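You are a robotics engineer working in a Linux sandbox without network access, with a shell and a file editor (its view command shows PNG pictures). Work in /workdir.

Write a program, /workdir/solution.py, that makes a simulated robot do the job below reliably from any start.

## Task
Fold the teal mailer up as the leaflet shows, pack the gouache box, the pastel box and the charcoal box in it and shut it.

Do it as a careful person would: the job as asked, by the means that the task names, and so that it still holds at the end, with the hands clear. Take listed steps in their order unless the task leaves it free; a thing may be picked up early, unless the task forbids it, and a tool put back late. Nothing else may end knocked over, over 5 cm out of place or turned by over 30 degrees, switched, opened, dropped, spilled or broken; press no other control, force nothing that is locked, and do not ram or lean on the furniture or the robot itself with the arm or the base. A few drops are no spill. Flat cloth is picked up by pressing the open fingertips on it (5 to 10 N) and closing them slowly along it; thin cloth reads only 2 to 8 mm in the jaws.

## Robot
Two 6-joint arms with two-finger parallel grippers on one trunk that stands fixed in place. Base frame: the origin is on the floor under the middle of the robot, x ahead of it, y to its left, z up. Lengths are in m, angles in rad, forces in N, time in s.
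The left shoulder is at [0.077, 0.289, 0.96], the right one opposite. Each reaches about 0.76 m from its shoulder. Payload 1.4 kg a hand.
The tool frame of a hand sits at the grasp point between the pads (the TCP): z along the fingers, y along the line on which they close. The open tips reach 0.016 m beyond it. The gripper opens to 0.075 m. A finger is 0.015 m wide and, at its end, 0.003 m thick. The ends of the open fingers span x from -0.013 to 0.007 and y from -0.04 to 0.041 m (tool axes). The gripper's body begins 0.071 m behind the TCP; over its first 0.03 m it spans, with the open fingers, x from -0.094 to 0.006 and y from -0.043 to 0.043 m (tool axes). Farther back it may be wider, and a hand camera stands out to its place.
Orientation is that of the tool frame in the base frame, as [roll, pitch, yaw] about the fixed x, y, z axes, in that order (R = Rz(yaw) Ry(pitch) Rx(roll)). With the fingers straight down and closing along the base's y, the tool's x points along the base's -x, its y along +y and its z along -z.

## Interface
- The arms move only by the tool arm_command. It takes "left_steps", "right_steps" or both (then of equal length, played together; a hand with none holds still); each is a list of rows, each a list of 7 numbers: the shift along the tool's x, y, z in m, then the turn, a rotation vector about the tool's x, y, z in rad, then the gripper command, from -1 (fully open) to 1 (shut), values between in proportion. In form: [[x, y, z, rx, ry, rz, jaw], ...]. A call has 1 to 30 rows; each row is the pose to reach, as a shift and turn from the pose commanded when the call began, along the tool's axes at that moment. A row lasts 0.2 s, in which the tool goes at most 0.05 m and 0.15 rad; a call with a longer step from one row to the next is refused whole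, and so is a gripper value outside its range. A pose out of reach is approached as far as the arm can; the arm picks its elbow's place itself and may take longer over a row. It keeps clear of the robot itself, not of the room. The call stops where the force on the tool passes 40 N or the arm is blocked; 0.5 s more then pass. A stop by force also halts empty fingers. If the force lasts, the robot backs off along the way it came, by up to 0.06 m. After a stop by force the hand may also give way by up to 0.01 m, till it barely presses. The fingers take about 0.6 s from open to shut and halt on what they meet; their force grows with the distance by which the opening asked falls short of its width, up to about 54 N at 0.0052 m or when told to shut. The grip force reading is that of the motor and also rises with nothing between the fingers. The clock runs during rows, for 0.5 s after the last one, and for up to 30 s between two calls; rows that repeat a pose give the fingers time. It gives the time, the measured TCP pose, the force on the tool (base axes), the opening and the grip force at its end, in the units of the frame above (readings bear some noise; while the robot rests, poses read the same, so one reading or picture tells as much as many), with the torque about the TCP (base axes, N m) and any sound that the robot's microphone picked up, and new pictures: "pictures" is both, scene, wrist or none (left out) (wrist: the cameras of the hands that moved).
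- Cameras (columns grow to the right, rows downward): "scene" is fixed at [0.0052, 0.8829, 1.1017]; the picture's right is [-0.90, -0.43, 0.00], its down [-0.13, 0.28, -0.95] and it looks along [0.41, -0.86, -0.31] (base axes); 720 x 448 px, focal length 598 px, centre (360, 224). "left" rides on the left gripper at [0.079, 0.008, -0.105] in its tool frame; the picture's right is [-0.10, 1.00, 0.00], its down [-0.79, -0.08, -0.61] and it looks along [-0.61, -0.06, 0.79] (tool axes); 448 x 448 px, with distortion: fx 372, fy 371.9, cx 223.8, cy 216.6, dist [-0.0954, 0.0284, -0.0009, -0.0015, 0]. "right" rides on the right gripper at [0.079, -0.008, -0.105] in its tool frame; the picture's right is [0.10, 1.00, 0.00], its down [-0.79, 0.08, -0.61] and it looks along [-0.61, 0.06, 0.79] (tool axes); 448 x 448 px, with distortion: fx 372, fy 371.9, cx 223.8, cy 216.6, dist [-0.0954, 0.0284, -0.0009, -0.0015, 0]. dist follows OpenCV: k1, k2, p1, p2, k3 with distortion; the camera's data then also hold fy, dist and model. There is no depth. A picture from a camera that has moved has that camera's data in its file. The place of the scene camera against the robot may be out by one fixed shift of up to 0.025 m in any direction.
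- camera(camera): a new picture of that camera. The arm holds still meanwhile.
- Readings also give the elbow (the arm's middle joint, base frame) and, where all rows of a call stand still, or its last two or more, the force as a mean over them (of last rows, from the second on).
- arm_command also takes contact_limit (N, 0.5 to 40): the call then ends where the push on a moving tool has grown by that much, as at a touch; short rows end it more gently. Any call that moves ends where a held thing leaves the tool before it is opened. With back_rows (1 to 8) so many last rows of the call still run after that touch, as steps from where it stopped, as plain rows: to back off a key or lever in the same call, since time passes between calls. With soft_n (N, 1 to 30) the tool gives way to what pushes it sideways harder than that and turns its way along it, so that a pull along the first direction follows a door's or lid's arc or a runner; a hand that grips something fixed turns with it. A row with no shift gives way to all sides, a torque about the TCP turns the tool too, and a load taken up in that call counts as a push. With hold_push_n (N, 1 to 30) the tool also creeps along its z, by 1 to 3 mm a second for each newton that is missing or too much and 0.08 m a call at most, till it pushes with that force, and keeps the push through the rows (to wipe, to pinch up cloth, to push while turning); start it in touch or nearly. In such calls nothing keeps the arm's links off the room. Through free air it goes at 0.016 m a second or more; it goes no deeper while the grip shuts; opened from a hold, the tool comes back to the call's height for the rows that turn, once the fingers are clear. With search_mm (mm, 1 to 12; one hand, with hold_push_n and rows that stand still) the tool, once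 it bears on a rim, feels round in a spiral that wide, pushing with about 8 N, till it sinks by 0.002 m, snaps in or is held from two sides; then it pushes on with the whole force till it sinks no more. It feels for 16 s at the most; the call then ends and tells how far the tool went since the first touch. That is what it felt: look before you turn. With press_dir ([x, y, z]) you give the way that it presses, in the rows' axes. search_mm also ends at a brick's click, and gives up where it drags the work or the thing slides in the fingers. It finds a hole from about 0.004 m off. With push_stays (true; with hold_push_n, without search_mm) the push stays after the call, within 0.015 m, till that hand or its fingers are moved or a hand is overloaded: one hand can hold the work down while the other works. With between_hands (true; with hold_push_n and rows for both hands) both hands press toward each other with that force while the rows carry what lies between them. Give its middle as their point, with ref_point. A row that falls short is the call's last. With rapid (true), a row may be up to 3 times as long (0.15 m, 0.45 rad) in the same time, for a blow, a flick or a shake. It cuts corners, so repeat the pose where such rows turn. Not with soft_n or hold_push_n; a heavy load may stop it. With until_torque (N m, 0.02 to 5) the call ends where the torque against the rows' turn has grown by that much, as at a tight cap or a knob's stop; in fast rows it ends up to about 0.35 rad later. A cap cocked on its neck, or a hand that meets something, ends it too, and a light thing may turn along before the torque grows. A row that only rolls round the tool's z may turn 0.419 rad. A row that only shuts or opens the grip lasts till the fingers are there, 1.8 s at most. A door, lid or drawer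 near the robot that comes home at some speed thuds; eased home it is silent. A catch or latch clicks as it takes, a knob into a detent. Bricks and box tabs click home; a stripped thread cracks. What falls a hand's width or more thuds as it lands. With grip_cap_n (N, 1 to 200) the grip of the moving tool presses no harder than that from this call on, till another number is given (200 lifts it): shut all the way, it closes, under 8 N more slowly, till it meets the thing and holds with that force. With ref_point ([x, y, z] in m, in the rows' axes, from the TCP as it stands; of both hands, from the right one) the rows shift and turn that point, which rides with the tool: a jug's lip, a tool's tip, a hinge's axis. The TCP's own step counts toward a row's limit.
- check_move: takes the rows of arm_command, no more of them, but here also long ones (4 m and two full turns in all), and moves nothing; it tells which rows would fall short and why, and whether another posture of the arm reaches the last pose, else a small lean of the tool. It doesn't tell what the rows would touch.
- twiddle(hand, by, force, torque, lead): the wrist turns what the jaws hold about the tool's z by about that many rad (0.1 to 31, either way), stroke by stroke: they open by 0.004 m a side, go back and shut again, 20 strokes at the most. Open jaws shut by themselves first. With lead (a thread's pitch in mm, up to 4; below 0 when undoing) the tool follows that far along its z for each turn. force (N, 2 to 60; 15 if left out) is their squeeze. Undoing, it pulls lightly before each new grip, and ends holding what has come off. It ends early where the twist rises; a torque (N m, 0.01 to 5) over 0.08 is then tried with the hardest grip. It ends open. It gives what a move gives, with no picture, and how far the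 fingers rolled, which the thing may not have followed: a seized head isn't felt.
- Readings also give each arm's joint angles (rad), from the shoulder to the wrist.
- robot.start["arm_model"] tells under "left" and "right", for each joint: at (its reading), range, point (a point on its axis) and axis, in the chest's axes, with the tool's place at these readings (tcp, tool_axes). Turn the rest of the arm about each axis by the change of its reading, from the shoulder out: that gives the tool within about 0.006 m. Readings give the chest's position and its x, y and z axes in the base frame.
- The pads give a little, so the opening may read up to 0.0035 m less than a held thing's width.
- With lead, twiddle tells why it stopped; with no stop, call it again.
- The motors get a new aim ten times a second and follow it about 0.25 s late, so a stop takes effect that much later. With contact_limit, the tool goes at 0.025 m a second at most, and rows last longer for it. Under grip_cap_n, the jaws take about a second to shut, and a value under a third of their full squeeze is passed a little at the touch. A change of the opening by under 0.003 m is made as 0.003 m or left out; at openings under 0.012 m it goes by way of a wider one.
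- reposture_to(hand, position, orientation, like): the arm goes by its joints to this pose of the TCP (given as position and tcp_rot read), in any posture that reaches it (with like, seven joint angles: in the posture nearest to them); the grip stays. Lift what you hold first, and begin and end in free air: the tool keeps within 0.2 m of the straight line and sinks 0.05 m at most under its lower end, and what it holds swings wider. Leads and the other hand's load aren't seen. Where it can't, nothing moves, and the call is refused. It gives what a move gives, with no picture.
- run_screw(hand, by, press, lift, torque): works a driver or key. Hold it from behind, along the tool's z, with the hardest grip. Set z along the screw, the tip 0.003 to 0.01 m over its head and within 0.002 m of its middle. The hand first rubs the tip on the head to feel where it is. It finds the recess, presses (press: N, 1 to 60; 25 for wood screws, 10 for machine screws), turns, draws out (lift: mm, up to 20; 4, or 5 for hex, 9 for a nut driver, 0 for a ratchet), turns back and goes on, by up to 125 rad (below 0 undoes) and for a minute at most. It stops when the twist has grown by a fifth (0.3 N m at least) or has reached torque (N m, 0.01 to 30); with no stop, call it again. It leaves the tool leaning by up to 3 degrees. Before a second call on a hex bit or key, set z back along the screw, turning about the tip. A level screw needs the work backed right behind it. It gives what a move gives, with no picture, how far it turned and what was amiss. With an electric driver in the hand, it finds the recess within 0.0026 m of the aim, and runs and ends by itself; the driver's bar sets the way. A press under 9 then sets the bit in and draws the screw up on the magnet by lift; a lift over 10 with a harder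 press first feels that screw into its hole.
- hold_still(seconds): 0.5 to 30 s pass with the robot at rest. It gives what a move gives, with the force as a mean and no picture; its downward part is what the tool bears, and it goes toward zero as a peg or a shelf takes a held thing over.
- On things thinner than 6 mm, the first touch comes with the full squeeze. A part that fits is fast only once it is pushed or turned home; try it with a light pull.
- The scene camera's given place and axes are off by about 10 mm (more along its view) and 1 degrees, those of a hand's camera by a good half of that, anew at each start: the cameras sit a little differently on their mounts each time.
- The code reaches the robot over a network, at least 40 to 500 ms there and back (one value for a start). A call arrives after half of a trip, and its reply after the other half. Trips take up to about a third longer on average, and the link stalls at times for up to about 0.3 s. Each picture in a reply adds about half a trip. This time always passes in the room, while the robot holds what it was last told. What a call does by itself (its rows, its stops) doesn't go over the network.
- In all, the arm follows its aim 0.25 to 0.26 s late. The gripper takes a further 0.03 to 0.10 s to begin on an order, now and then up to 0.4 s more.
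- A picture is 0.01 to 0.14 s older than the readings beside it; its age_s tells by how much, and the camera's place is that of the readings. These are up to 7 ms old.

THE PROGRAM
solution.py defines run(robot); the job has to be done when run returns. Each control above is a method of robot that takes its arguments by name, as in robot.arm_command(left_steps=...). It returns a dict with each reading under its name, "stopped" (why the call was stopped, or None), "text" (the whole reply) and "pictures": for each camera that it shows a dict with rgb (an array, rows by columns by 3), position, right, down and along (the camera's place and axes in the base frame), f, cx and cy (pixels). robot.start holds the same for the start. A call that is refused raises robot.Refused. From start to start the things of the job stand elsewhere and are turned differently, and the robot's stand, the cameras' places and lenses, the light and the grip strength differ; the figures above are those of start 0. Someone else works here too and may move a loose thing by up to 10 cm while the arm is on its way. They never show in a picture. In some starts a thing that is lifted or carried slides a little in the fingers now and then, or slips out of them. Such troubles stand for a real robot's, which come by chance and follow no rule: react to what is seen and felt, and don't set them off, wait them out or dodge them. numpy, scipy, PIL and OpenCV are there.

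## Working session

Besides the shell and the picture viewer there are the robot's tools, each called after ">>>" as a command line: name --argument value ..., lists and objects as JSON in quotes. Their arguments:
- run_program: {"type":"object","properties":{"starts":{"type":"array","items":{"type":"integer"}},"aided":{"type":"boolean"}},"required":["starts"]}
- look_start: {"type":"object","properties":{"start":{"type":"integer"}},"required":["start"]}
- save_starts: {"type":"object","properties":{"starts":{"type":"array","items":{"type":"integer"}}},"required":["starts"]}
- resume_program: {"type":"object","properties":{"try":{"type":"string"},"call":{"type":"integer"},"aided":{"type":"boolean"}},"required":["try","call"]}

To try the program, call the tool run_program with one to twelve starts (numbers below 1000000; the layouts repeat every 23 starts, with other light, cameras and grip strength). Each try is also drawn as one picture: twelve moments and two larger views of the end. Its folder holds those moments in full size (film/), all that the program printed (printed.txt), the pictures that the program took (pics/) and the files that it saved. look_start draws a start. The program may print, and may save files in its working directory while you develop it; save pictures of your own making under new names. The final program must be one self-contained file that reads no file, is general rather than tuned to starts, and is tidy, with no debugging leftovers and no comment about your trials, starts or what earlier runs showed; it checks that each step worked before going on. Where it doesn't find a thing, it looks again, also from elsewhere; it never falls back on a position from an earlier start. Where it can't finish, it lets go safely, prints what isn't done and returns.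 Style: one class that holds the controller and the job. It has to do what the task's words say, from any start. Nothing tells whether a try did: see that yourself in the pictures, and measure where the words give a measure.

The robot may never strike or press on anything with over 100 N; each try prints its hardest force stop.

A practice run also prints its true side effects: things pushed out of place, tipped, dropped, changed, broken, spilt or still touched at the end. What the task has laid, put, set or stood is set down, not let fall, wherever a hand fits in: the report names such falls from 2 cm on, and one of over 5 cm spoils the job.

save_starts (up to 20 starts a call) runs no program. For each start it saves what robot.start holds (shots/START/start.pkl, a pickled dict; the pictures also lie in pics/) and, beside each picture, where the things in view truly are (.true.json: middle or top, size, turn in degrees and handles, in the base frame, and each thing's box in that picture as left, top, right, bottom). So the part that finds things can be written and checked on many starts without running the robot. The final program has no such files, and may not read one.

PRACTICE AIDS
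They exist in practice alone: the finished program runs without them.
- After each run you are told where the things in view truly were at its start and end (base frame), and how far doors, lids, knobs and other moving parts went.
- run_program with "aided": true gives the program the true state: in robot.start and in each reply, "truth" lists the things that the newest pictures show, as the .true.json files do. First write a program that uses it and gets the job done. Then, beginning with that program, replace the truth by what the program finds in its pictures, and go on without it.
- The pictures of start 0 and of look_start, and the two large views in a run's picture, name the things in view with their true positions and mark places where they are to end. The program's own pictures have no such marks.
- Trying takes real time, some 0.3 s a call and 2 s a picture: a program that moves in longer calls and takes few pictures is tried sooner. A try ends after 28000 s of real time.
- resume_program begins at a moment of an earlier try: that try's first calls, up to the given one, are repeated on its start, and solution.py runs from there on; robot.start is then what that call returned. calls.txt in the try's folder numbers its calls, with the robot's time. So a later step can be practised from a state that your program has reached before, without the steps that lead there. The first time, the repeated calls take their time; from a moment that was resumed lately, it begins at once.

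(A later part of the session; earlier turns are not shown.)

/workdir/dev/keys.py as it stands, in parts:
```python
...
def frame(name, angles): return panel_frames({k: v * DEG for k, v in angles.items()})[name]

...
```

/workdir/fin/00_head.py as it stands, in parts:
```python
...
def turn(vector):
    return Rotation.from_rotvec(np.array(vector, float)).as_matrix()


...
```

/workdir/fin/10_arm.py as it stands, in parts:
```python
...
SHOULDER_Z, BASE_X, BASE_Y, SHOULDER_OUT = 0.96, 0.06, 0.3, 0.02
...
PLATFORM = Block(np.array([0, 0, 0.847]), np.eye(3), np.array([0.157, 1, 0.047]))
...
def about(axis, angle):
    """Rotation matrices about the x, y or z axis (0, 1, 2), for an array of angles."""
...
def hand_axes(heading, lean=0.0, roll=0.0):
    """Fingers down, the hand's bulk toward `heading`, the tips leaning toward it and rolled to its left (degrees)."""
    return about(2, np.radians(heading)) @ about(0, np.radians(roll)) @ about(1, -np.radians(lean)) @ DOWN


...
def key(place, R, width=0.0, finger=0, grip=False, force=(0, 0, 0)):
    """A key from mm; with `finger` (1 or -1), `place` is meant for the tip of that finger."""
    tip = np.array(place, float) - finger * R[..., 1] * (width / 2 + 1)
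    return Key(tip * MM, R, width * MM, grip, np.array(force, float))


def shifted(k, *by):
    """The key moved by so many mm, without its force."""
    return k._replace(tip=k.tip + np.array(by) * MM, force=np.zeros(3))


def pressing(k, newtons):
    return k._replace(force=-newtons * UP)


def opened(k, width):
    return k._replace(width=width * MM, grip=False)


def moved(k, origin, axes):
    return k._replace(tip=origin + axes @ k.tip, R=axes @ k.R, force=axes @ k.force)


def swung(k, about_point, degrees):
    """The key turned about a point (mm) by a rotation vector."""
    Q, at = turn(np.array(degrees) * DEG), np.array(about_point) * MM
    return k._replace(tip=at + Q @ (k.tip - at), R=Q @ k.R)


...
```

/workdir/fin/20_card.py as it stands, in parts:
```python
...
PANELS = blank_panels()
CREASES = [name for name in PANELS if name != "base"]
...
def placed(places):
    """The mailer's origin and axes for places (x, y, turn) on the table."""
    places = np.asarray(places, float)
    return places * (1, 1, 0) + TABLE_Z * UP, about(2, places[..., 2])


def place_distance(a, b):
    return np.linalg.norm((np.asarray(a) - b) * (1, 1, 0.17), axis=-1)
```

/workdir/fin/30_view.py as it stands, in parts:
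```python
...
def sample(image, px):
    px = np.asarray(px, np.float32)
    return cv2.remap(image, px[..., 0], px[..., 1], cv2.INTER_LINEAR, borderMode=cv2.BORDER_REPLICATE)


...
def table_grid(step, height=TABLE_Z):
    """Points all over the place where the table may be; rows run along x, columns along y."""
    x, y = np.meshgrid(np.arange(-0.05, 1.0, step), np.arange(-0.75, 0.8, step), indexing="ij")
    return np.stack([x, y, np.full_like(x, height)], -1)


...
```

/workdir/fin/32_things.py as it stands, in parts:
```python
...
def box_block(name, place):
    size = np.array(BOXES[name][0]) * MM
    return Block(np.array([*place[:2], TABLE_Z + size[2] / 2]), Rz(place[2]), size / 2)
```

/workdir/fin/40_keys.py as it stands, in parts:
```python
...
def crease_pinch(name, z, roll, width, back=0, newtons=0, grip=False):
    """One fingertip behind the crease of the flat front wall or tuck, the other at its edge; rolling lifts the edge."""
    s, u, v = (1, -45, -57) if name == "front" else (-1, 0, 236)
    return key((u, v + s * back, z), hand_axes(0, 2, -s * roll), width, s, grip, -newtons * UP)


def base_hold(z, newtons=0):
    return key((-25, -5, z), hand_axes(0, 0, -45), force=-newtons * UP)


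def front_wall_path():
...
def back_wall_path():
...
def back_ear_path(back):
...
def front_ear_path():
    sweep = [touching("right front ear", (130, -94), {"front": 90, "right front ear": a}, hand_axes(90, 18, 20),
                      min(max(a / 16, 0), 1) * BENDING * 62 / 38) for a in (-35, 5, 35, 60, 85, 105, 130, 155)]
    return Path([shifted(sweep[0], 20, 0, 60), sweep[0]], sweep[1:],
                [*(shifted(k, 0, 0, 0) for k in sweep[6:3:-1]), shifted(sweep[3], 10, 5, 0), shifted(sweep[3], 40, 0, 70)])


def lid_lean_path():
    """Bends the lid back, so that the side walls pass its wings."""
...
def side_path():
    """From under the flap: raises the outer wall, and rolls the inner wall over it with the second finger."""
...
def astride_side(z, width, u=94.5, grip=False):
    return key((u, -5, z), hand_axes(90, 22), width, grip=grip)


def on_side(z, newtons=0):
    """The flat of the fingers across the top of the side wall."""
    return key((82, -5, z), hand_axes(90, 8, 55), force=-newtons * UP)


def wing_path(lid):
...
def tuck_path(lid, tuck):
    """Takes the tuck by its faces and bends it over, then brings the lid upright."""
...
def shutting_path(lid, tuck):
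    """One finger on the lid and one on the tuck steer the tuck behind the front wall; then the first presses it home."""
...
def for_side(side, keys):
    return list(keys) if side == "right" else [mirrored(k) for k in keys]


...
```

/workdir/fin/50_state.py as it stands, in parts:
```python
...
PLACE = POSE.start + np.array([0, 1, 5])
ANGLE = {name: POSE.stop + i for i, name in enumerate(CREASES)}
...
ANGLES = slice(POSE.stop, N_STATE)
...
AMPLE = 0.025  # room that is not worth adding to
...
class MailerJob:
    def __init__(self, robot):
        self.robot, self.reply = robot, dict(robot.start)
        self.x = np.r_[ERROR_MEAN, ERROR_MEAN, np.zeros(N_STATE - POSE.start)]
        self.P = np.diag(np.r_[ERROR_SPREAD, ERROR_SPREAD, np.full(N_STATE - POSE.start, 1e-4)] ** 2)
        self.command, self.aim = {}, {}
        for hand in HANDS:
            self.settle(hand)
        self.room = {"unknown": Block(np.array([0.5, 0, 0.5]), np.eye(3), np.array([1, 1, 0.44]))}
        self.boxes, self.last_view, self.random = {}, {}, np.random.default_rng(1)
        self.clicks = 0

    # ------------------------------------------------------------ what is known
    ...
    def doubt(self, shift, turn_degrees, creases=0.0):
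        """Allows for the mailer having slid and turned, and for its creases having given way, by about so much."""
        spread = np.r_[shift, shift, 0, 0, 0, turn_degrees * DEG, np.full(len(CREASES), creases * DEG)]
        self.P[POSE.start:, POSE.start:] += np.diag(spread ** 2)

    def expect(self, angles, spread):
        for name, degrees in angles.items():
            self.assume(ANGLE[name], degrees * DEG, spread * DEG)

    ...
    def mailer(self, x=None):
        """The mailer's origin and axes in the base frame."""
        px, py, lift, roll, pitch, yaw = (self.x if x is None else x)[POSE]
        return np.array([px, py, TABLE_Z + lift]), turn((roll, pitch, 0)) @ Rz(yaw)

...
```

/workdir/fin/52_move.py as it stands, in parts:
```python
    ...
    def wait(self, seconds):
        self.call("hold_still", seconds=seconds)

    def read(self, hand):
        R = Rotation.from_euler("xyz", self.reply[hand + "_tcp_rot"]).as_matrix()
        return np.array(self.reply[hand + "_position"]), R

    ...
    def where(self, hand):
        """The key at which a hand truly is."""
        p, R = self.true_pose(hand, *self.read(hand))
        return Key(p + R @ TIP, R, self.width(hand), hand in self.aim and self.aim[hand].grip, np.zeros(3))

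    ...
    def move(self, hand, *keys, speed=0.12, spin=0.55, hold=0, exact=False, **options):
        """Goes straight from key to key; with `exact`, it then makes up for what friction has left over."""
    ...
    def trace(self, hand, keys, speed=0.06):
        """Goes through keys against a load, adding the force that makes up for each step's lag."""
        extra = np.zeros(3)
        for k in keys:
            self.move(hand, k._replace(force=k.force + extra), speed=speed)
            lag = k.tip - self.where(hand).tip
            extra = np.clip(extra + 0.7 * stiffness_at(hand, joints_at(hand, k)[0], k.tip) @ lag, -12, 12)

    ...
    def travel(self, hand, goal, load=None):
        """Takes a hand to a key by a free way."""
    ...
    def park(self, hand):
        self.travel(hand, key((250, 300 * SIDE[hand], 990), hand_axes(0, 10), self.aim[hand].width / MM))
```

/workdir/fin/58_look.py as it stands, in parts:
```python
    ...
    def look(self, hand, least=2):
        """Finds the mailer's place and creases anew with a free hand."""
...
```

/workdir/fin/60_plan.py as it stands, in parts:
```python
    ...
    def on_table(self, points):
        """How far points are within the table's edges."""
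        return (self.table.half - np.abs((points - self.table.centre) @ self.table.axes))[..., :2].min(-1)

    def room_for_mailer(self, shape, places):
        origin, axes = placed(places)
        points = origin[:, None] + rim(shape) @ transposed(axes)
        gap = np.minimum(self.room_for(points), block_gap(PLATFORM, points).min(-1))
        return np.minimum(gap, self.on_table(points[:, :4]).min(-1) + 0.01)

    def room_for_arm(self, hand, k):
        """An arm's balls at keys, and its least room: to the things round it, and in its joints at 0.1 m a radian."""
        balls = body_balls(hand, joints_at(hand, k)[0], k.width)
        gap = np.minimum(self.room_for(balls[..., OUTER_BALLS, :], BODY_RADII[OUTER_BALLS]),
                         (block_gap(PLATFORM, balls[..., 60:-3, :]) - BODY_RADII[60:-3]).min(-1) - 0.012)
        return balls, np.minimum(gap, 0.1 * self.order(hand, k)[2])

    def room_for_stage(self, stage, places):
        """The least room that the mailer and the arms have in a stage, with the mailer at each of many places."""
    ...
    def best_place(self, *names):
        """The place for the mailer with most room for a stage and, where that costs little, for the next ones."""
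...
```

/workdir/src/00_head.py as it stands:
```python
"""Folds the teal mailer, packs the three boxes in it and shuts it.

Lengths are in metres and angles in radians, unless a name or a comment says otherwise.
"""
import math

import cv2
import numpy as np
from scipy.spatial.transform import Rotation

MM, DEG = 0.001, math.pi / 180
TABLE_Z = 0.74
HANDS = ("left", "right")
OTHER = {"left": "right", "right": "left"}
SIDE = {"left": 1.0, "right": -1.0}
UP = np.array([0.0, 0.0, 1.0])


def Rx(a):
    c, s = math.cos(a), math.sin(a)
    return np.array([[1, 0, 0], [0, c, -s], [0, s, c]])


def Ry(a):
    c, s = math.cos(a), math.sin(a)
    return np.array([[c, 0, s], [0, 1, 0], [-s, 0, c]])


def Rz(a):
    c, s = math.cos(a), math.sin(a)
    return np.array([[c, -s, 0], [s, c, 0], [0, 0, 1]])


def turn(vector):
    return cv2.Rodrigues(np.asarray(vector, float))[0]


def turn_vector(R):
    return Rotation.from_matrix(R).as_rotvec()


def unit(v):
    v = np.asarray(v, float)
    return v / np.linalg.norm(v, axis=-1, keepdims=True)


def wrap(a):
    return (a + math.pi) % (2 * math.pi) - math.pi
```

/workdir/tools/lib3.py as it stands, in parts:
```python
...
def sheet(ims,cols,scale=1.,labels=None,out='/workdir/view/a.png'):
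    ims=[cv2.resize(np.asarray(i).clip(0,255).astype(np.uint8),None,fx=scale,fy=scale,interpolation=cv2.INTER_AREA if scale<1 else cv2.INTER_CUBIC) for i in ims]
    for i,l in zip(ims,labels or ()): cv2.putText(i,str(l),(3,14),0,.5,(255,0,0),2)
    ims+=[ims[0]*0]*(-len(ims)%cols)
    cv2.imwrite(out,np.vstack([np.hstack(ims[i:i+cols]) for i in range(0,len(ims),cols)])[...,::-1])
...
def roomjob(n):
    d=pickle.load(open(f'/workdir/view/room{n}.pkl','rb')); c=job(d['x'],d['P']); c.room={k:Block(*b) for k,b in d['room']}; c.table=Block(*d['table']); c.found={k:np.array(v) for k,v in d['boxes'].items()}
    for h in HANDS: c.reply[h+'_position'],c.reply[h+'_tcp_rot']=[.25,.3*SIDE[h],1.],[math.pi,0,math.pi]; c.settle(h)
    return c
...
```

```bash
cd /workdir && cat > fin/42_push.py <<'E'
def push_options():
    """Where a fingertip may push the flat blank's rim: points, outward normals, and the blank's twist per metre."""
    middle, gyration, options = np.array([0, 0.052, 0]), 0.14, []
    spots = ((40, -125.5, -90), (80, -125.5, -90), (105, -123.5, -90), (149, -88, 0), (200, -55, -90), (238, -31, 0),
             (238, 31, 0), (200, 55, 90), (149, 88, 0), (144, 195, 0), (118, 222, 71), (82, 265, 0), (40, 300.5, 90),
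             (5, 300.5, 90))
    for u, v, facing in spots:
        for s in (1, -1):
            point, normal = np.array([s * u, v, 0]) * MM, Rz(facing * DEG)[:, 0] * (s, 1, 1)
            for slant in (-0.25, 0, 0.25):
                force = -Rz(slant) @ normal
                spin = np.cross(point - middle, force) / gyration ** 2
                way = np.linalg.norm(force + np.cross(spin, point - middle))
                options.append((point, normal, (force - np.cross(spin, middle) + spin) / way))
    return map(np.array, zip(*options))


PUSH_POINTS, PUSH_NORMALS, PUSH_TWISTS = push_options()
PUSH_STEPS = np.arange(0, 0.151, 0.015)


def pushed(place):
    """For each push and each length of it: where the blank gets to from a place, and where the fingertip is then."""
    angle = PUSH_TWISTS[:, 2:] * PUSH_STEPS
    chord = PUSH_STEPS * np.sinc(angle / (2 * math.pi))
    shift = (about(2, place[2] + angle / 2) @ (PUSH_TWISTS * (1, 1, 0))[:, None, :, None])[..., 0] * chord[..., None]
    places = place + shift + angle[..., None] * UP
    origins, axes = placed(places)
    touch = PUSH_POINTS[:, None] + PUSH_NORMALS[:, None] * np.where(PUSH_STEPS > 0, 0.001, 0.018)[:, None]
    return places, origins + (axes @ touch[..., None])[..., 0]


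def from_base(hand, points):
    """The distance of points from the foot of an arm, and their bearing in degrees."""
    x, y = points[..., 0] - BASE_X, points[..., 1] - SIDE[hand] * BASE_Y
    return np.hypot(x, y), np.degrees(np.arctan2(y, x))


def pusher(hand, tips, newtons=0):
    """The shut fingers on the table, leaning as the reach asks."""
    distance, bearing = from_base(hand, tips)
    lean = np.interp(distance, (0.2, 0.3, 0.44, 0.52, 0.7), (-15, 2, 2, 22, 46))
    return key(tips / MM, hand_axes(bearing, lean), force=-newtons * UP)


def box_grasp(place, lean=15, roll=0, along=0.0, z=4, width=75, grip=False, newtons=0):
    """A key across a box, or across the place where it is to lie; `along` is measured from its middle."""
    origin, axes = placed(place)
    return key(origin / MM + axes @ (along, 0, z), hand_axes(np.degrees(np.asarray(place)[..., 2]), lean, roll), width,
               grip=grip, force=-newtons * UP)


def box_outline(name):
    """Points round the foot of a box, in its own axes."""
    length, width, _ = BOXES[name][0]
    return np.array([(a * length, b * width, 0) for a in (-0.5, -0.25, 0, 0.25, 0.5) for b in (-0.5, 0.5)]) * MM


E
cat > fin/62_shift.py <<'E'
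    # ------------------------------------------------------------ moving the mailer

    def plan_pushes(self, goal):
        """Pushes that take the flat blank toward a place: for each the hand, the fingertip's way and the blank's."""
        grid = table_grid(0.015)
        reach = {hand: np.minimum(self.room_for_arm(hand, pusher(hand, grid))[1], self.on_table(grid)) for hand in HANDS}
        least = min(self.room_for_mailer({}, self.x[None, PLACE])[0] - 0.004, 0.004)
        beam = [(0.0, self.x[PLACE], [])]
        best = (3 * place_distance(self.x[PLACE], goal), [])
        for _ in range(7):
            options = []
            for cost, place, plan in beam:
                places, tips = pushed(place)
                cells, rooms = (tips - grid[0, 0])[..., 1::-1] / 0.015, []
                for hand in HANDS:
                    distance = from_base(hand, tips)[0]
                    digs_in = (distance > 0.47) & (distance[:, 1:2] - distance[:, :1] > 0.01)
                    rooms.append(np.minimum.accumulate(np.where(digs_in, -1, sample(reach[hand].astype(np.float32), cells)), 1))
                usable = np.maximum(*rooms) > 0.012
                room = np.full(usable.shape, -1.0)
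                room[usable] = self.room_for_mailer({}, places[usable])
                for n, m in np.argwhere(np.minimum.accumulate(room, 1) > least):
                    if m > 0:
                        price = cost + 0.035 + 0.3 * PUSH_STEPS[m] + 2 * max(0.015 - room[n, m], 0)
                        step = (HANDS[int(rooms[1][n, m] > rooms[0][n, m])], tips[n, :m + 1], places[n, :m + 1])
                        options.append((price, places[n, m], plan + [step]))
            beam = []
            for option in sorted(options, key=lambda option: option[0] + 1.5 * place_distance(option[1], goal))[:600]:
                if len(beam) < 14 and all(place_distance(option[1], other[1]) > 0.025 for other in beam):
                    beam.append(option)
                    best = min(best, (option[0] + 3 * place_distance(option[1], goal), option[2]), key=lambda pair: pair[0])
            beam = [option for option in beam if option[0] + 0.04 < best[0]]
        return best[1]

    def push(self, hand, tips, places):
        """Pushes the flat blank by its rim, and looks where it got to."""
        self.park(OTHER[hand])
        start = pusher(hand, tips[0])
        self.travel(hand, shifted(start, 0, 0, 40))
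        self.move(hand, shifted(start, 0, 0, 8))
        self.move(hand, pressing(start, 3), speed=0.03)
        self.move(hand, *(pusher(hand, tip, 3) for tip in tips[1:]), speed=0.08)
        self.move(hand, shifted(self.where(hand), 0, 0, 50))
        way = np.linalg.norm(tips[-1] - tips[0])
        self.x[PLACE] = places[-1]
        self.doubt(0.005 + 0.12 * way, 2 + 45 * way)
        self.look(hand, 1)

    def plan_carry(self, hand, held, start, goal):
        """Places that the mailer passes on the roomiest way to a goal, held at a key."""
        middles = (start + goal) / 2 + np.r_[np.zeros((1, 3)), self.random.normal(size=(120, 3)) * (0.04, 0.08, 0.25)]
        t = np.linspace(0, 1, 3 + int(place_distance(start, goal) / 0.02))[:, None, None]
        ways = np.swapaxes(start + t * (goal - start) + 4 * t * (1 - t) * (middles - middles[0]), 0, 1)
        places = ways[:, 1:-1].reshape(-1, 3)
        shape = dict(zip(CREASES, self.x[ANGLES] / DEG))
        room = np.minimum(self.room_for_mailer(shape, places), self.room_for_arm(hand, moved(held, *placed(places)))[1])
        room = np.minimum(room.reshape(len(ways), -1).min(1), AMPLE)
        return ways[np.argmax(room - 0.05 * place_distance(middles, middles[0]))]

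    def carry(self, hand, goal, lift):
        """Moves the mailer with the hand that holds it, and looks at it with the other one."""
        held = self.in_mailer(self.aim[hand])
        way = self.plan_carry(hand, held, self.x[PLACE], goal)
        self.park(OTHER[hand])
        self.move(hand, *(moved(shifted(held, 0, 0, lift), *placed(place)) for place in way), speed=0.07, spin=0.4)
        self.move(hand, moved(held, *placed(goal)), speed=0.03)
        self.x[PLACE] = goal
        self.doubt(0.008, 4, 2)
        self.look(OTHER[hand])

    def has_room(self, name):
        """Whether the mailer lies well enough for a stage."""
        here, there = self.room_for_stage(STAGES[name], np.array([self.x[PLACE], self.places[name]]))
        return here > min(0.012, there - 0.006)

E
cat > fin/70_fold.py <<'E'
    # ------------------------------------------------------------ folding

    def at(self, side, *keys):
        """Keys for a side of the mailer, in the base frame."""
        return [moved(k, *self.mailer()) for k in for_side(side, keys)]

    def in_mailer(self, k):
        origin, axes = self.mailer()
        return moved(k, -origin @ axes, axes.T)

    def take_hold(self, side, name):
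        """Holds the mailer with one hand, and puts it where the hand on the other side can work on it."""
        hand, (k, wall) = OTHER[side], HOLDS[name]
        if self.holds.get(hand) == name:
            return
        self.let_go(hand)
        if self.holds.get(side, "").startswith("front") and wall == "front":
            self.let_go(side)
        if side not in self.holds:
            self.park(side)
        _, crease, axis, _, _ = PANELS[wall]
        leaning = swung(k, crease / MM, axis * (self.angle(wall) - 90 if wall != "base" else 0))
        wide = opened(leaning, 40 if name in ("front wall", "back ear") else 30)
        self.travel(hand, *self.at(side, shifted(wide, 0, -40 * (wall == "back"), 100 - wide.tip[2] / MM)))
        self.move(hand, *self.at(side, wide), hold=1, exact=True)
        self.move(hand, *self.at(side, leaning), hold=2, grip_cap_n=200)
        self.holds[hand] = name
        if not 0.3 < self.width(hand) / k.width < 2:
            raise RuntimeError(f"the {hand} hand has no hold on the {name}")
        if wall == "back":
            k = swung(k, crease / MM, axis * 4)
            self.move(hand, *self.at(side, k), speed=0.04)
        self.move(hand, *self.at(side, pressing(k, 15 if wall == "back" else 9)), speed=0.04)
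        if wall != "base":
            self.expect({wall: 90}, 4)

    def let_go(self, hand):
        if self.holds.pop(hand, None):
            k = opened(self.where(hand), 34)
            self.move(hand, k, hold=1, grip_cap_n=200)
            self.move(hand, k._replace(tip=k.tip * (1, 1, 0) + (TABLE_Z + 0.105) * UP))
            self.doubt(0.002, 1, 1)

    def get_ready(self, stage, side, hold):
        """Takes hold of the mailer and, if it lies badly for a stage, carries it to a better place."""
        self.take_hold(side, hold)
        for _ in range(3):
            if not self.has_room(stage):
                self.let_go(side)
                self.carry(OTHER[side], self.places[stage], 2 if hold == "front rim" else 12)

    def bend(self, side, path, dwell=4.0):
        """Goes along a path with the fingers of one hand, and gives the crease time to take its set."""
        self.travel(side, *self.at(side, path.come[0]))
        self.move(side, *self.at(side, *path.come[1:]), speed=0.08)
        self.trace(side, self.at(side, *path.sweep))
        self.wait(dwell)
        self.move(side, *self.at(side, *path.leave))
        self.doubt(0.003, 1.5, 1)

    def pinch_up(self, name):
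        """Lifts the edge of the flat front wall or tuck off the table, so that a finger gets under it."""
        hand, span = ("right", 67) if name == "front" else ("left", 65)

        def go(*steps, **options):
            self.move(hand, *self.at("right", *(crease_pinch(name, *step) for step in steps)), **options)

        self.park(OTHER[hand])
        self.travel(hand, *self.at("right", crease_pinch(name, 40, -2.8, 75, 3)))
        go((10, -2.8, 75, 3), hold=1, exact=True)
        go((3, -2.8, 75, 3, 8), speed=0.03, hold=1)
        go((3, -2.8, span + 1, 0, 8), hold=1)
        go((3, -1.5, span, 0, 24))
        go((3, -1.5, span, 0, 24, True), hold=1, grip_cap_n=18)
        width = self.width(hand) / MM
        if width > span - 8:
            go(*((3, roll, width, 0, 24, True) for roll in (10, 20, 32)), spin=0.4)
        roll = 32 if width > span - 8 else 0
        go((3, roll, 75, 1, 10), hold=1, grip_cap_n=200)
        go((15, roll, 75, 1), (50, 0, 75))
        self.doubt(0.003, 1.5)
        self.expect({name: 10}, 8)
        self.look(hand)

    def raise_walls(self):
        """One hand ploughs the front wall over and holds it down, while the other does the same with the back wall."""
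        front, back = front_wall_path(), back_wall_path()
        self.park("right")
        self.travel("left", *self.at("right", base_hold(50)))
        self.move("left", *self.at("right", base_hold(12)))
        self.move("left", *self.at("right", base_hold(3, 20)), speed=0.03)
        self.travel("right", *self.at("right", front.come[0]))
        self.move("right", *self.at("right", front.come[1]))
        self.move("right", *self.at("right", front.come[2]), speed=0.03, hold=1, exact=True)
        self.move("right", *self.at("right", front.come[3]), speed=0.04)
        self.trace("right", self.at("right", *front.sweep))
        self.move("left", *self.at("right", shifted(base_hold(20), 0, 25, 0), shifted(base_hold(50), 0, 65, 0)))
        self.doubt(0.004, 2)
        self.expect({"front": 120}, 45)
        self.look("left")
        if self.angle("front") > 100:
            self.travel("left", *self.at("right", back.come[0]))
            self.move("left", *self.at("right", back.come[1]))
            self.move("left", *self.at("right", back.come[2]), speed=0.03, hold=1, exact=True)
            self.move("left", *self.at("right", back.come[3]), speed=0.04)
            self.move("left", *self.at("right", *back.come[4:]), speed=0.055)
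            self.trace("left", self.at("right", *back.sweep[:5]))
            self.move("right", self.aim["right"]._replace(R=self.mailer()[1] @ hand_axes(0, 0, 73)))
            self.trace("left", self.at("right", *back.sweep[5:]))
            self.wait(5)
            self.move("left", *self.at("right", *back.leave), speed=0.1)
            self.expect({"back": 65}, 30)
            self.expect({"lid": 0, "tuck": self.angle("tuck")}, 8)
        self.move("right", *self.at("right", *front.leave), speed=0.1)
        self.doubt(0.004, 2)
        self.expect({"front": min(self.angle("front"), 86)}, 10)
        self.look("right")

    def fold_ears(self, side):
        self.get_ready(f"{side} ears", side, "front wall")
        paths = {f"{side} back ear": back_ear_path(self.angle("back")), f"{side} front ear": front_ear_path()}
        for name, path in paths.items():
            if self.angle(name) < EAR_IN:
                self.bend(side, path)
                self.expect({name: 80}, 15)
                self.expect({"back": self.angle("back")}, 8)
                folded = name
        self.expect({name: 70 for name in paths if self.P[ANGLE[name], ANGLE[name]] > 0.03}, 30)
        self.look(side)

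    def lean_lid(self):
        self.bend("right", lid_lean_path(), 3)
        self.expect({"lid": -18}, 10)
        self.look("right")

    def fold_side(self, side):
        """The holding hand tips the mailer, so that the other gets under the flap and rolls it into a double wall."""
        holder, path = OTHER[side], side_path()
        before = self.where(holder).tip
        held, = for_side(side, [self.in_mailer(self.aim[holder])])
        self.travel(side, *self.at(side, path.come[0]))
        self.move(side, *self.at(side, path.come[1]), speed=0.06)
        self.move(holder, *self.at(side, shifted(swung(held, (-98, 0, 0), (0, -4, 0)), 0, 0, 1)), speed=0.06)
        self.move(side, *self.at(side, *path.come[2:]), speed=0.06)
        self.move(holder, *self.at(side, pressing(swung(held, held.tip / MM, (0, 3, 0)), 18)), speed=0.05)
        self.x[PLACE[:2]] += (self.where(holder).tip - before)[:2]
        self.trace(side, self.at(side, *path.sweep))
        self.move(side, *self.at(side, *path.leave[:2]), speed=0.04, exact=True)
        self.move(side, *self.at(side, path.leave[2], astride_side(13, 10, grip=True)), speed=0.02, hold=3, grip_cap_n=200)
        self.move(side, *self.at(side, astride_side(13, 30)), hold=1)
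        self.move(side, *self.at(side, astride_side(100, 30)))
        self.move(holder, *self.at(side, held), speed=0.05)
        self.doubt(0.004, 2, 1)
        self.expect({f"{side} {name}": 90 for name in ("front ear", "back ear")}, 3)
        self.expect({f"{side} {name}": 80 for name in ("outer", "top", "inner")}, 20)
        self.look(side)

    def lock_side(self, side, wipe):
        """Wipes the inner wall down between the fingers, and presses on the top till its tabs are home."""
        if wipe:
            self.travel(side, *self.at(side, astride_side(100, 34)))
            self.move(side, *self.at(side, astride_side(26, 34)), exact=True)
            self.move(side, *self.at(side, astride_side(26, 10, grip=True)), hold=4, grip_cap_n=6)
            self.move(side, *self.at(side, *(pressing(astride_side(z, 10, grip=True), newtons)
                                             for z, newtons in ((20, 4), (14, 8), (10, 14)))), speed=0.02, hold=1)
            self.move(side, *self.at(side, astride_side(12, 30)), hold=1, grip_cap_n=200)
            self.move(side, *self.at(side, astride_side(100, 30)))
        self.travel(side, *self.at(side, on_side(100)))
        self.move(side, *self.at(side, on_side(76)), exact=True)
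        self.move(side, *self.at(side, on_side(70, 4), on_side(70, 18)), speed=0.03, hold=3)
        self.move(side, *self.at(side, on_side(100)))
        self.doubt(0.003, 1.5, 1)

    def fold_wing(self, side):
        self.get_ready(f"{side} wing", side, "front rim")
        self.bend(side, wing_path(self.angle("lid")))
        self.expect({"lid": self.angle("lid")}, 8)
        self.expect({f"{side} wing": 75}, 30)
        self.look(side)

    def fold_tuck(self):
        self.get_ready("tuck", "right", "front rim")
        path = tuck_path(self.angle("lid"), self.angle("tuck"))
        come, sweep, leave = (self.at("right", *part) for part in path)
        self.travel("right", come[0])
        self.move("right", come[1], exact=True)
        self.move("right", *come[2:4], speed=0.04)
        self.move("right", come[4], hold=2, grip_cap_n=200)
        self.move("right", *sweep, speed=0.06, spin=0.4)
        self.wait(4)
        self.move("right", *leave[:4], speed=0.06)
        self.wait(2)
        self.move("right", leave[4], speed=0.06)
        self.move("right", leave[5], hold=1)
        self.move("right", leave[6])
        self.doubt(0.003, 1.5, 1)
        self.expect({"lid": -3}, 12)
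        self.expect({"tuck": 55}, 22)
        self.look("right")

    def shut(self):
        if not self.has_room("shutting"):
            self.get_ready("shutting", "right", "front rim")
        if self.holds:
            self.let_go("left")
            self.park("left")
            self.look("right")
        come, sweep, leave = (self.at("right", *part) for part in shutting_path(self.angle("lid"), self.angle("tuck")))
        self.travel("right", come[0])
        self.move("right", come[1], speed=0.05)
        self.trace("right", sweep, speed=0.05)
        self.move("right", *leave[:5], speed=0.05)
        self.wait(6)
        self.move("right", leave[5])
        self.doubt(0.006, 3)
        self.expect({"lid": 75}, 20)
        self.expect({"tuck": 85}, 15)
        self.look("right")

E
python3 - <<'E'
def sub(f,a,b):
    s=open(f).read(); assert a in s,(f,a); open(f,'w').write(s.replace(a,b))
sub('fin/50_state.py','AMPLE =','EAR_IN = 76  # degrees from which an ear does not hinder its side wall\nAMPLE =')
sub('fin/50_state.py','        self.clicks = 0\n','        self.places, self.holds, self.clicks = {}, {}, 0\n')
sub('fin/52_move.py','''        self.travel(hand, key((250, 300 * SIDE[hand], 990), hand_axes(0, 10), self.aim[hand].width / MM))''','''        rest = key((250, 300 * SIDE[hand], 990), hand_axes(0, 10), 75)
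        if np.linalg.norm(self.aim[hand].tip - rest.tip) > 0.01:
            self.travel(hand, rest)''')
sub('fin/70_fold.py','''        for name, path in paths.items():
            if self.angle(name) < EAR_IN:
                self.bend(side, path)
                self.expect({name: 80}, 15)
                self.expect({"back": self.angle("back")}, 8)
                folded = name
        self.expect({name: 70 for name in paths if self.P[ANGLE[name], ANGLE[name]] > 0.03}, 30)
''','''        for name, path in paths.items():
            if self.angle(name) < EAR_IN:
                self.bend(side, path)
                self.expect({name: 75}, 25)
                self.expect({"back": self.angle("back")}, 8)
''')
E
cat > tools/pl1.py <<'E'
import sys; sys.path.insert(0,'tools'); from lib3 import *
for n in map(int,sys.argv[1:]) if sys.argv[1:] else LAY:
    c=roomjob(n); t0=time.time(); g=c.best_place('walls'); P=c.plan_pushes(g); f=lambda p:f'{p[0]*100:.0f},{p[1]*100:.0f},{p[2]/DEG:.0f}'
    print(n,f(c.x[PLACE]),f'r{c.room_for_mailer({},c.x[None,PLACE])[0]*1000:.0f}',' '.join(f'{h[0]}>{f(pl[-1])}' for h,t,pl in P),'goal',f(g),f'{time.time()-t0:.0f}s', end=' ')
    c.expect(WALLS_UP,1); w=c.plan_carry('left',HOLDS['front wall'][0],g,c.best_place('right ears')); print('carry',f(w[len(w)//2]),round(c.room_for_mailer(WALLS_UP,w).min()*1000),round(c.room_for_arm('left',moved(HOLDS['front wall'][0],*placed(w)))[1].min()*1000))
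    s='   '
    for name,p in c.found.items():
        o=[]
        for flip in (0,math.pi):
            for lean in (15,5,25,-10,35,45):
                for roll in (0,-12,12):
                    for along in (0,-.25,.25):
                        k=box_grasp(p+(0,0,flip),lean,roll,along*BOXES[name][0][0]); r=min(c.room_for_arm('right',kk)[1] for kk in (k,shifted(k,0,0,40)))
                        if r>.008: o.append((abs(roll)/12*2+abs(along)*4+abs(lean-15)/10,lean,roll,along,round(r*1000)))
        d,b=from_base('right',placed(p)[0]); s+=f'{name[:3]} d{d:.2f} a{(p[2]/DEG-b+90)%180-90:.0f} {min(o)[1:] if o else None}  '
    print(s)
E
python3 tools/pl1.py
```

```text
Traceback (most recent call last):
  File "/workdir/tools/pl1.py", line 3, in <module>
    c=roomjob(n); t0=time.time(); g=c.best_place('walls'); P=c.plan_pushes(g); f=lambda p:f'{p[0]*100:.0f},{p[1]*100:.0f},{p[2]/DEG:.0f}'
                                                             ~~~~~~~~~~~~~^^^
  File "fin", line 1535, in plan_pushes
  File "fin", line 1501, in room_for_arm
  File "fin", line 959, in order
  File "fin", line 923, in pose_to_read
  File "fin", line 42, in turn
  File "scipy/spatial/transform/_rotation.pyx", line 1280, in scipy.spatial.transform._rotation.Rotation.from_rotvec
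ValueError: Expected `rot_vec` to have shape (3,) or (N, 3), got (70, 104, 3)
```

```bash
cd /workdir && python3 - <<'E'
def sub(f,a,b):
    s=open(f).read(); assert a in s,(f,a); open(f,'w').write(s.replace(a,b))
sub('fin/00_head.py','''    return Rotation.from_rotvec(np.array(vector, float)).as_matrix()''','''    vector = np.array(vector, float)
    return Rotation.from_rotvec(vector.reshape(-1, 3)).as_matrix().reshape(vector.shape + (3,))''')
E
python3 tools/pl1.py
```

```text
0 39,21,-21 r30 l>37,13,-5 l>38,3,7 goal 38,3,10 2s carry 44,25,-57 26 21
   gou d0.48 a76 (15, 0, 0, 19)  pas d0.46 a-3 (15, 0, 0, 36)  cha d0.27 a-39 (15, 0, 0, 40)  
1 41,7,-85 r59 l>37,4,-59 l>42,7,-33 l>42,-2,-8 l>40,-1,-3 goal 40,-1,-2 3s carry 42,10,-52 26 24
   gou d0.44 a55 (15, 0, 0, 42)  pas d0.23 a76 (15, 0, 0, 23)  cha d0.32 a-88 (15, 0, 0, 45)  
5 29,20,-60 r22 l>33,20,-41 l>31,14,-23 l>34,16,-12 l>35,10,-3 l>37,8,1 l>42,1,2 goal 42,1,7 4s carry 45,5,-62 13 56
   gou d0.64 a-64 None  pas d0.58 a40 (25, -12, 0, 22)  cha d0.58 a53 (25, -12, 0, 15)  
9 35,16,-84 r16 r>38,14,-68 l>36,16,-41 l>35,10,-24 l>36,13,-8 l>37,6,13 goal 38,4,13 4s carry 44,26,-56 9 24
   gou d0.38 a71 (15, 0, 0, 17)  pas d0.26 a34 (15, 0, 0, 53)  cha d0.36 a2 (15, 0, 0, 66)  
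10 31,13,-23 r48 l>32,13,-17 l>34,6,-6 l>35,3,-5 l>38,-2,4 goal 40,-3,6 3s carry 42,2,-55 15 27
   gou d0.67 a-74 None  pas d0.46 a-80 (15, 0, 0, 30)  cha d0.57 a-57 (15, 12, -0.25, 22)  
11 44,23,28 r17 l>43,15,17 l>39,3,14 goal 40,2,13 2s carry 44,24,-56 21 38
   gou d0.45 a-56 (15, 0, 0, 68)  pas d0.46 a-76 (15, 0, 0, 22)  cha d0.35 a-33 (15, 0, 0, 88)  
15 32,12,-24 r59 l>33,13,-16 l>37,1,3 goal 38,1,6 2s carry 44,4,-46 16 22
   gou d0.68 a12 (45, -12, -0.25, 15)  pas d0.50 a-60 (15, 0, 0, 25)  cha d0.55 a-73 (15, -12, 0, 8)  
16 49,14,5 r44 l>38,10,4 l>37,3,9 goal 38,4,9 2s carry 44,25,-55 34 24
   gou d0.43 a21 (15, 0, 0, 48)  pas d0.45 a28 (15, 0, 0, 62)  cha d0.25 a58 (15, 0, 0, 57)  
17 43,-3,-56 r36 r>41,1,-45 l>47,5,-24 l>45,-2,-1 l>42,-1,5 goal 42,-1,9 3s carry 43,6,-37 29 51
   gou d0.49 a-75 (15, 0, 0, 19)  pas d0.30 a64 (15, 0, 0, 76)  cha d0.40 a84 (15, 0, 0, 42)  
18 33,4,-63 r41 l>31,5,-36 l>34,9,-10 l>37,2,2 goal 38,1,-1 3s carry 44,23,-71 10 9
   gou d0.39 a-34 (15, 0, 0, 36)  pas d0.27 a11 (15, 0, 0, 37)  cha d0.37 a11 (15, 0, 0, 73)  
19 51,18,13 r48 l>45,4,10 l>41,2,10 goal 41,2,11 2s carry 45,19,-47 26 56
   gou d0.55 a-2 (15, 0, -0.25, 16)  pas d0.40 a55 (15, 0, 0, 93)  cha d0.43 a-90 (15, 0, 0, 49)  
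21 32,18,-33 r-2  goal 37,-6,6 2s carry 44,-8,-32 11 9
   gou d0.57 a66 (15, -12, 0, 10)  pas d0.40 a-61 (15, 0, 0, 85)  cha d0.47 a-73 (15, 0, 0, 18)  
```

```bash
cd /workdir && cat > tools/top2.py <<'E'
import sys; sys.path.insert(0,'tools'); from lib3 import *
def top(c,places=(),extra=None):
    im=np.full((330,480,3),255,np.uint8); px=lambda p:np.round(np.c_[(0.65-np.array(p)[:,1])*400,(0.9-np.array(p)[:,0])*400]).astype(np.int32)
    def blk(b,col):
        pts=b.centre+np.array([(i,j,k) for i in(-1,1) for j in(-1,1) for k in(-1,1)])*b.half@b.axes.T; cv2.polylines(im,[cv2.convexHull(px(pts))],True,col,1)
    if extra is not None:
        for p in px(extra): cv2.circle(im,tuple(map(int,p)),1,(255,220,220),-1)
    for n,b in c.room.items(): blk(b,(150,150,150))
    blk(c.table,(0,0,255)); blk(PLATFORM,(0,0,0))
    for b in c.boxes.values(): blk(b,(255,100,0))
    for p,col in zip(places,((0,150,150),(0,200,0),(200,0,200))):
        o,A=placed(p)
        for pn in PANELS.values(): cv2.polylines(im,[px(o+np.insert(pn[3],2,0,1)@A.T)],True,col,1)
    return im
if __name__=='__main__':
    ims=[]
    for n in map(int,sys.argv[1:]):
        c=roomjob(n); c.boxes={k:box_block(k,p) for k,p in c.found.items()}; ims.append(top(c,[c.x[PLACE],c.best_place('walls')]))
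    sheet(ims,3,labels=sys.argv[1:])
E
python3 tools/top2.py 21 5 10
```

```text
(no output)
```

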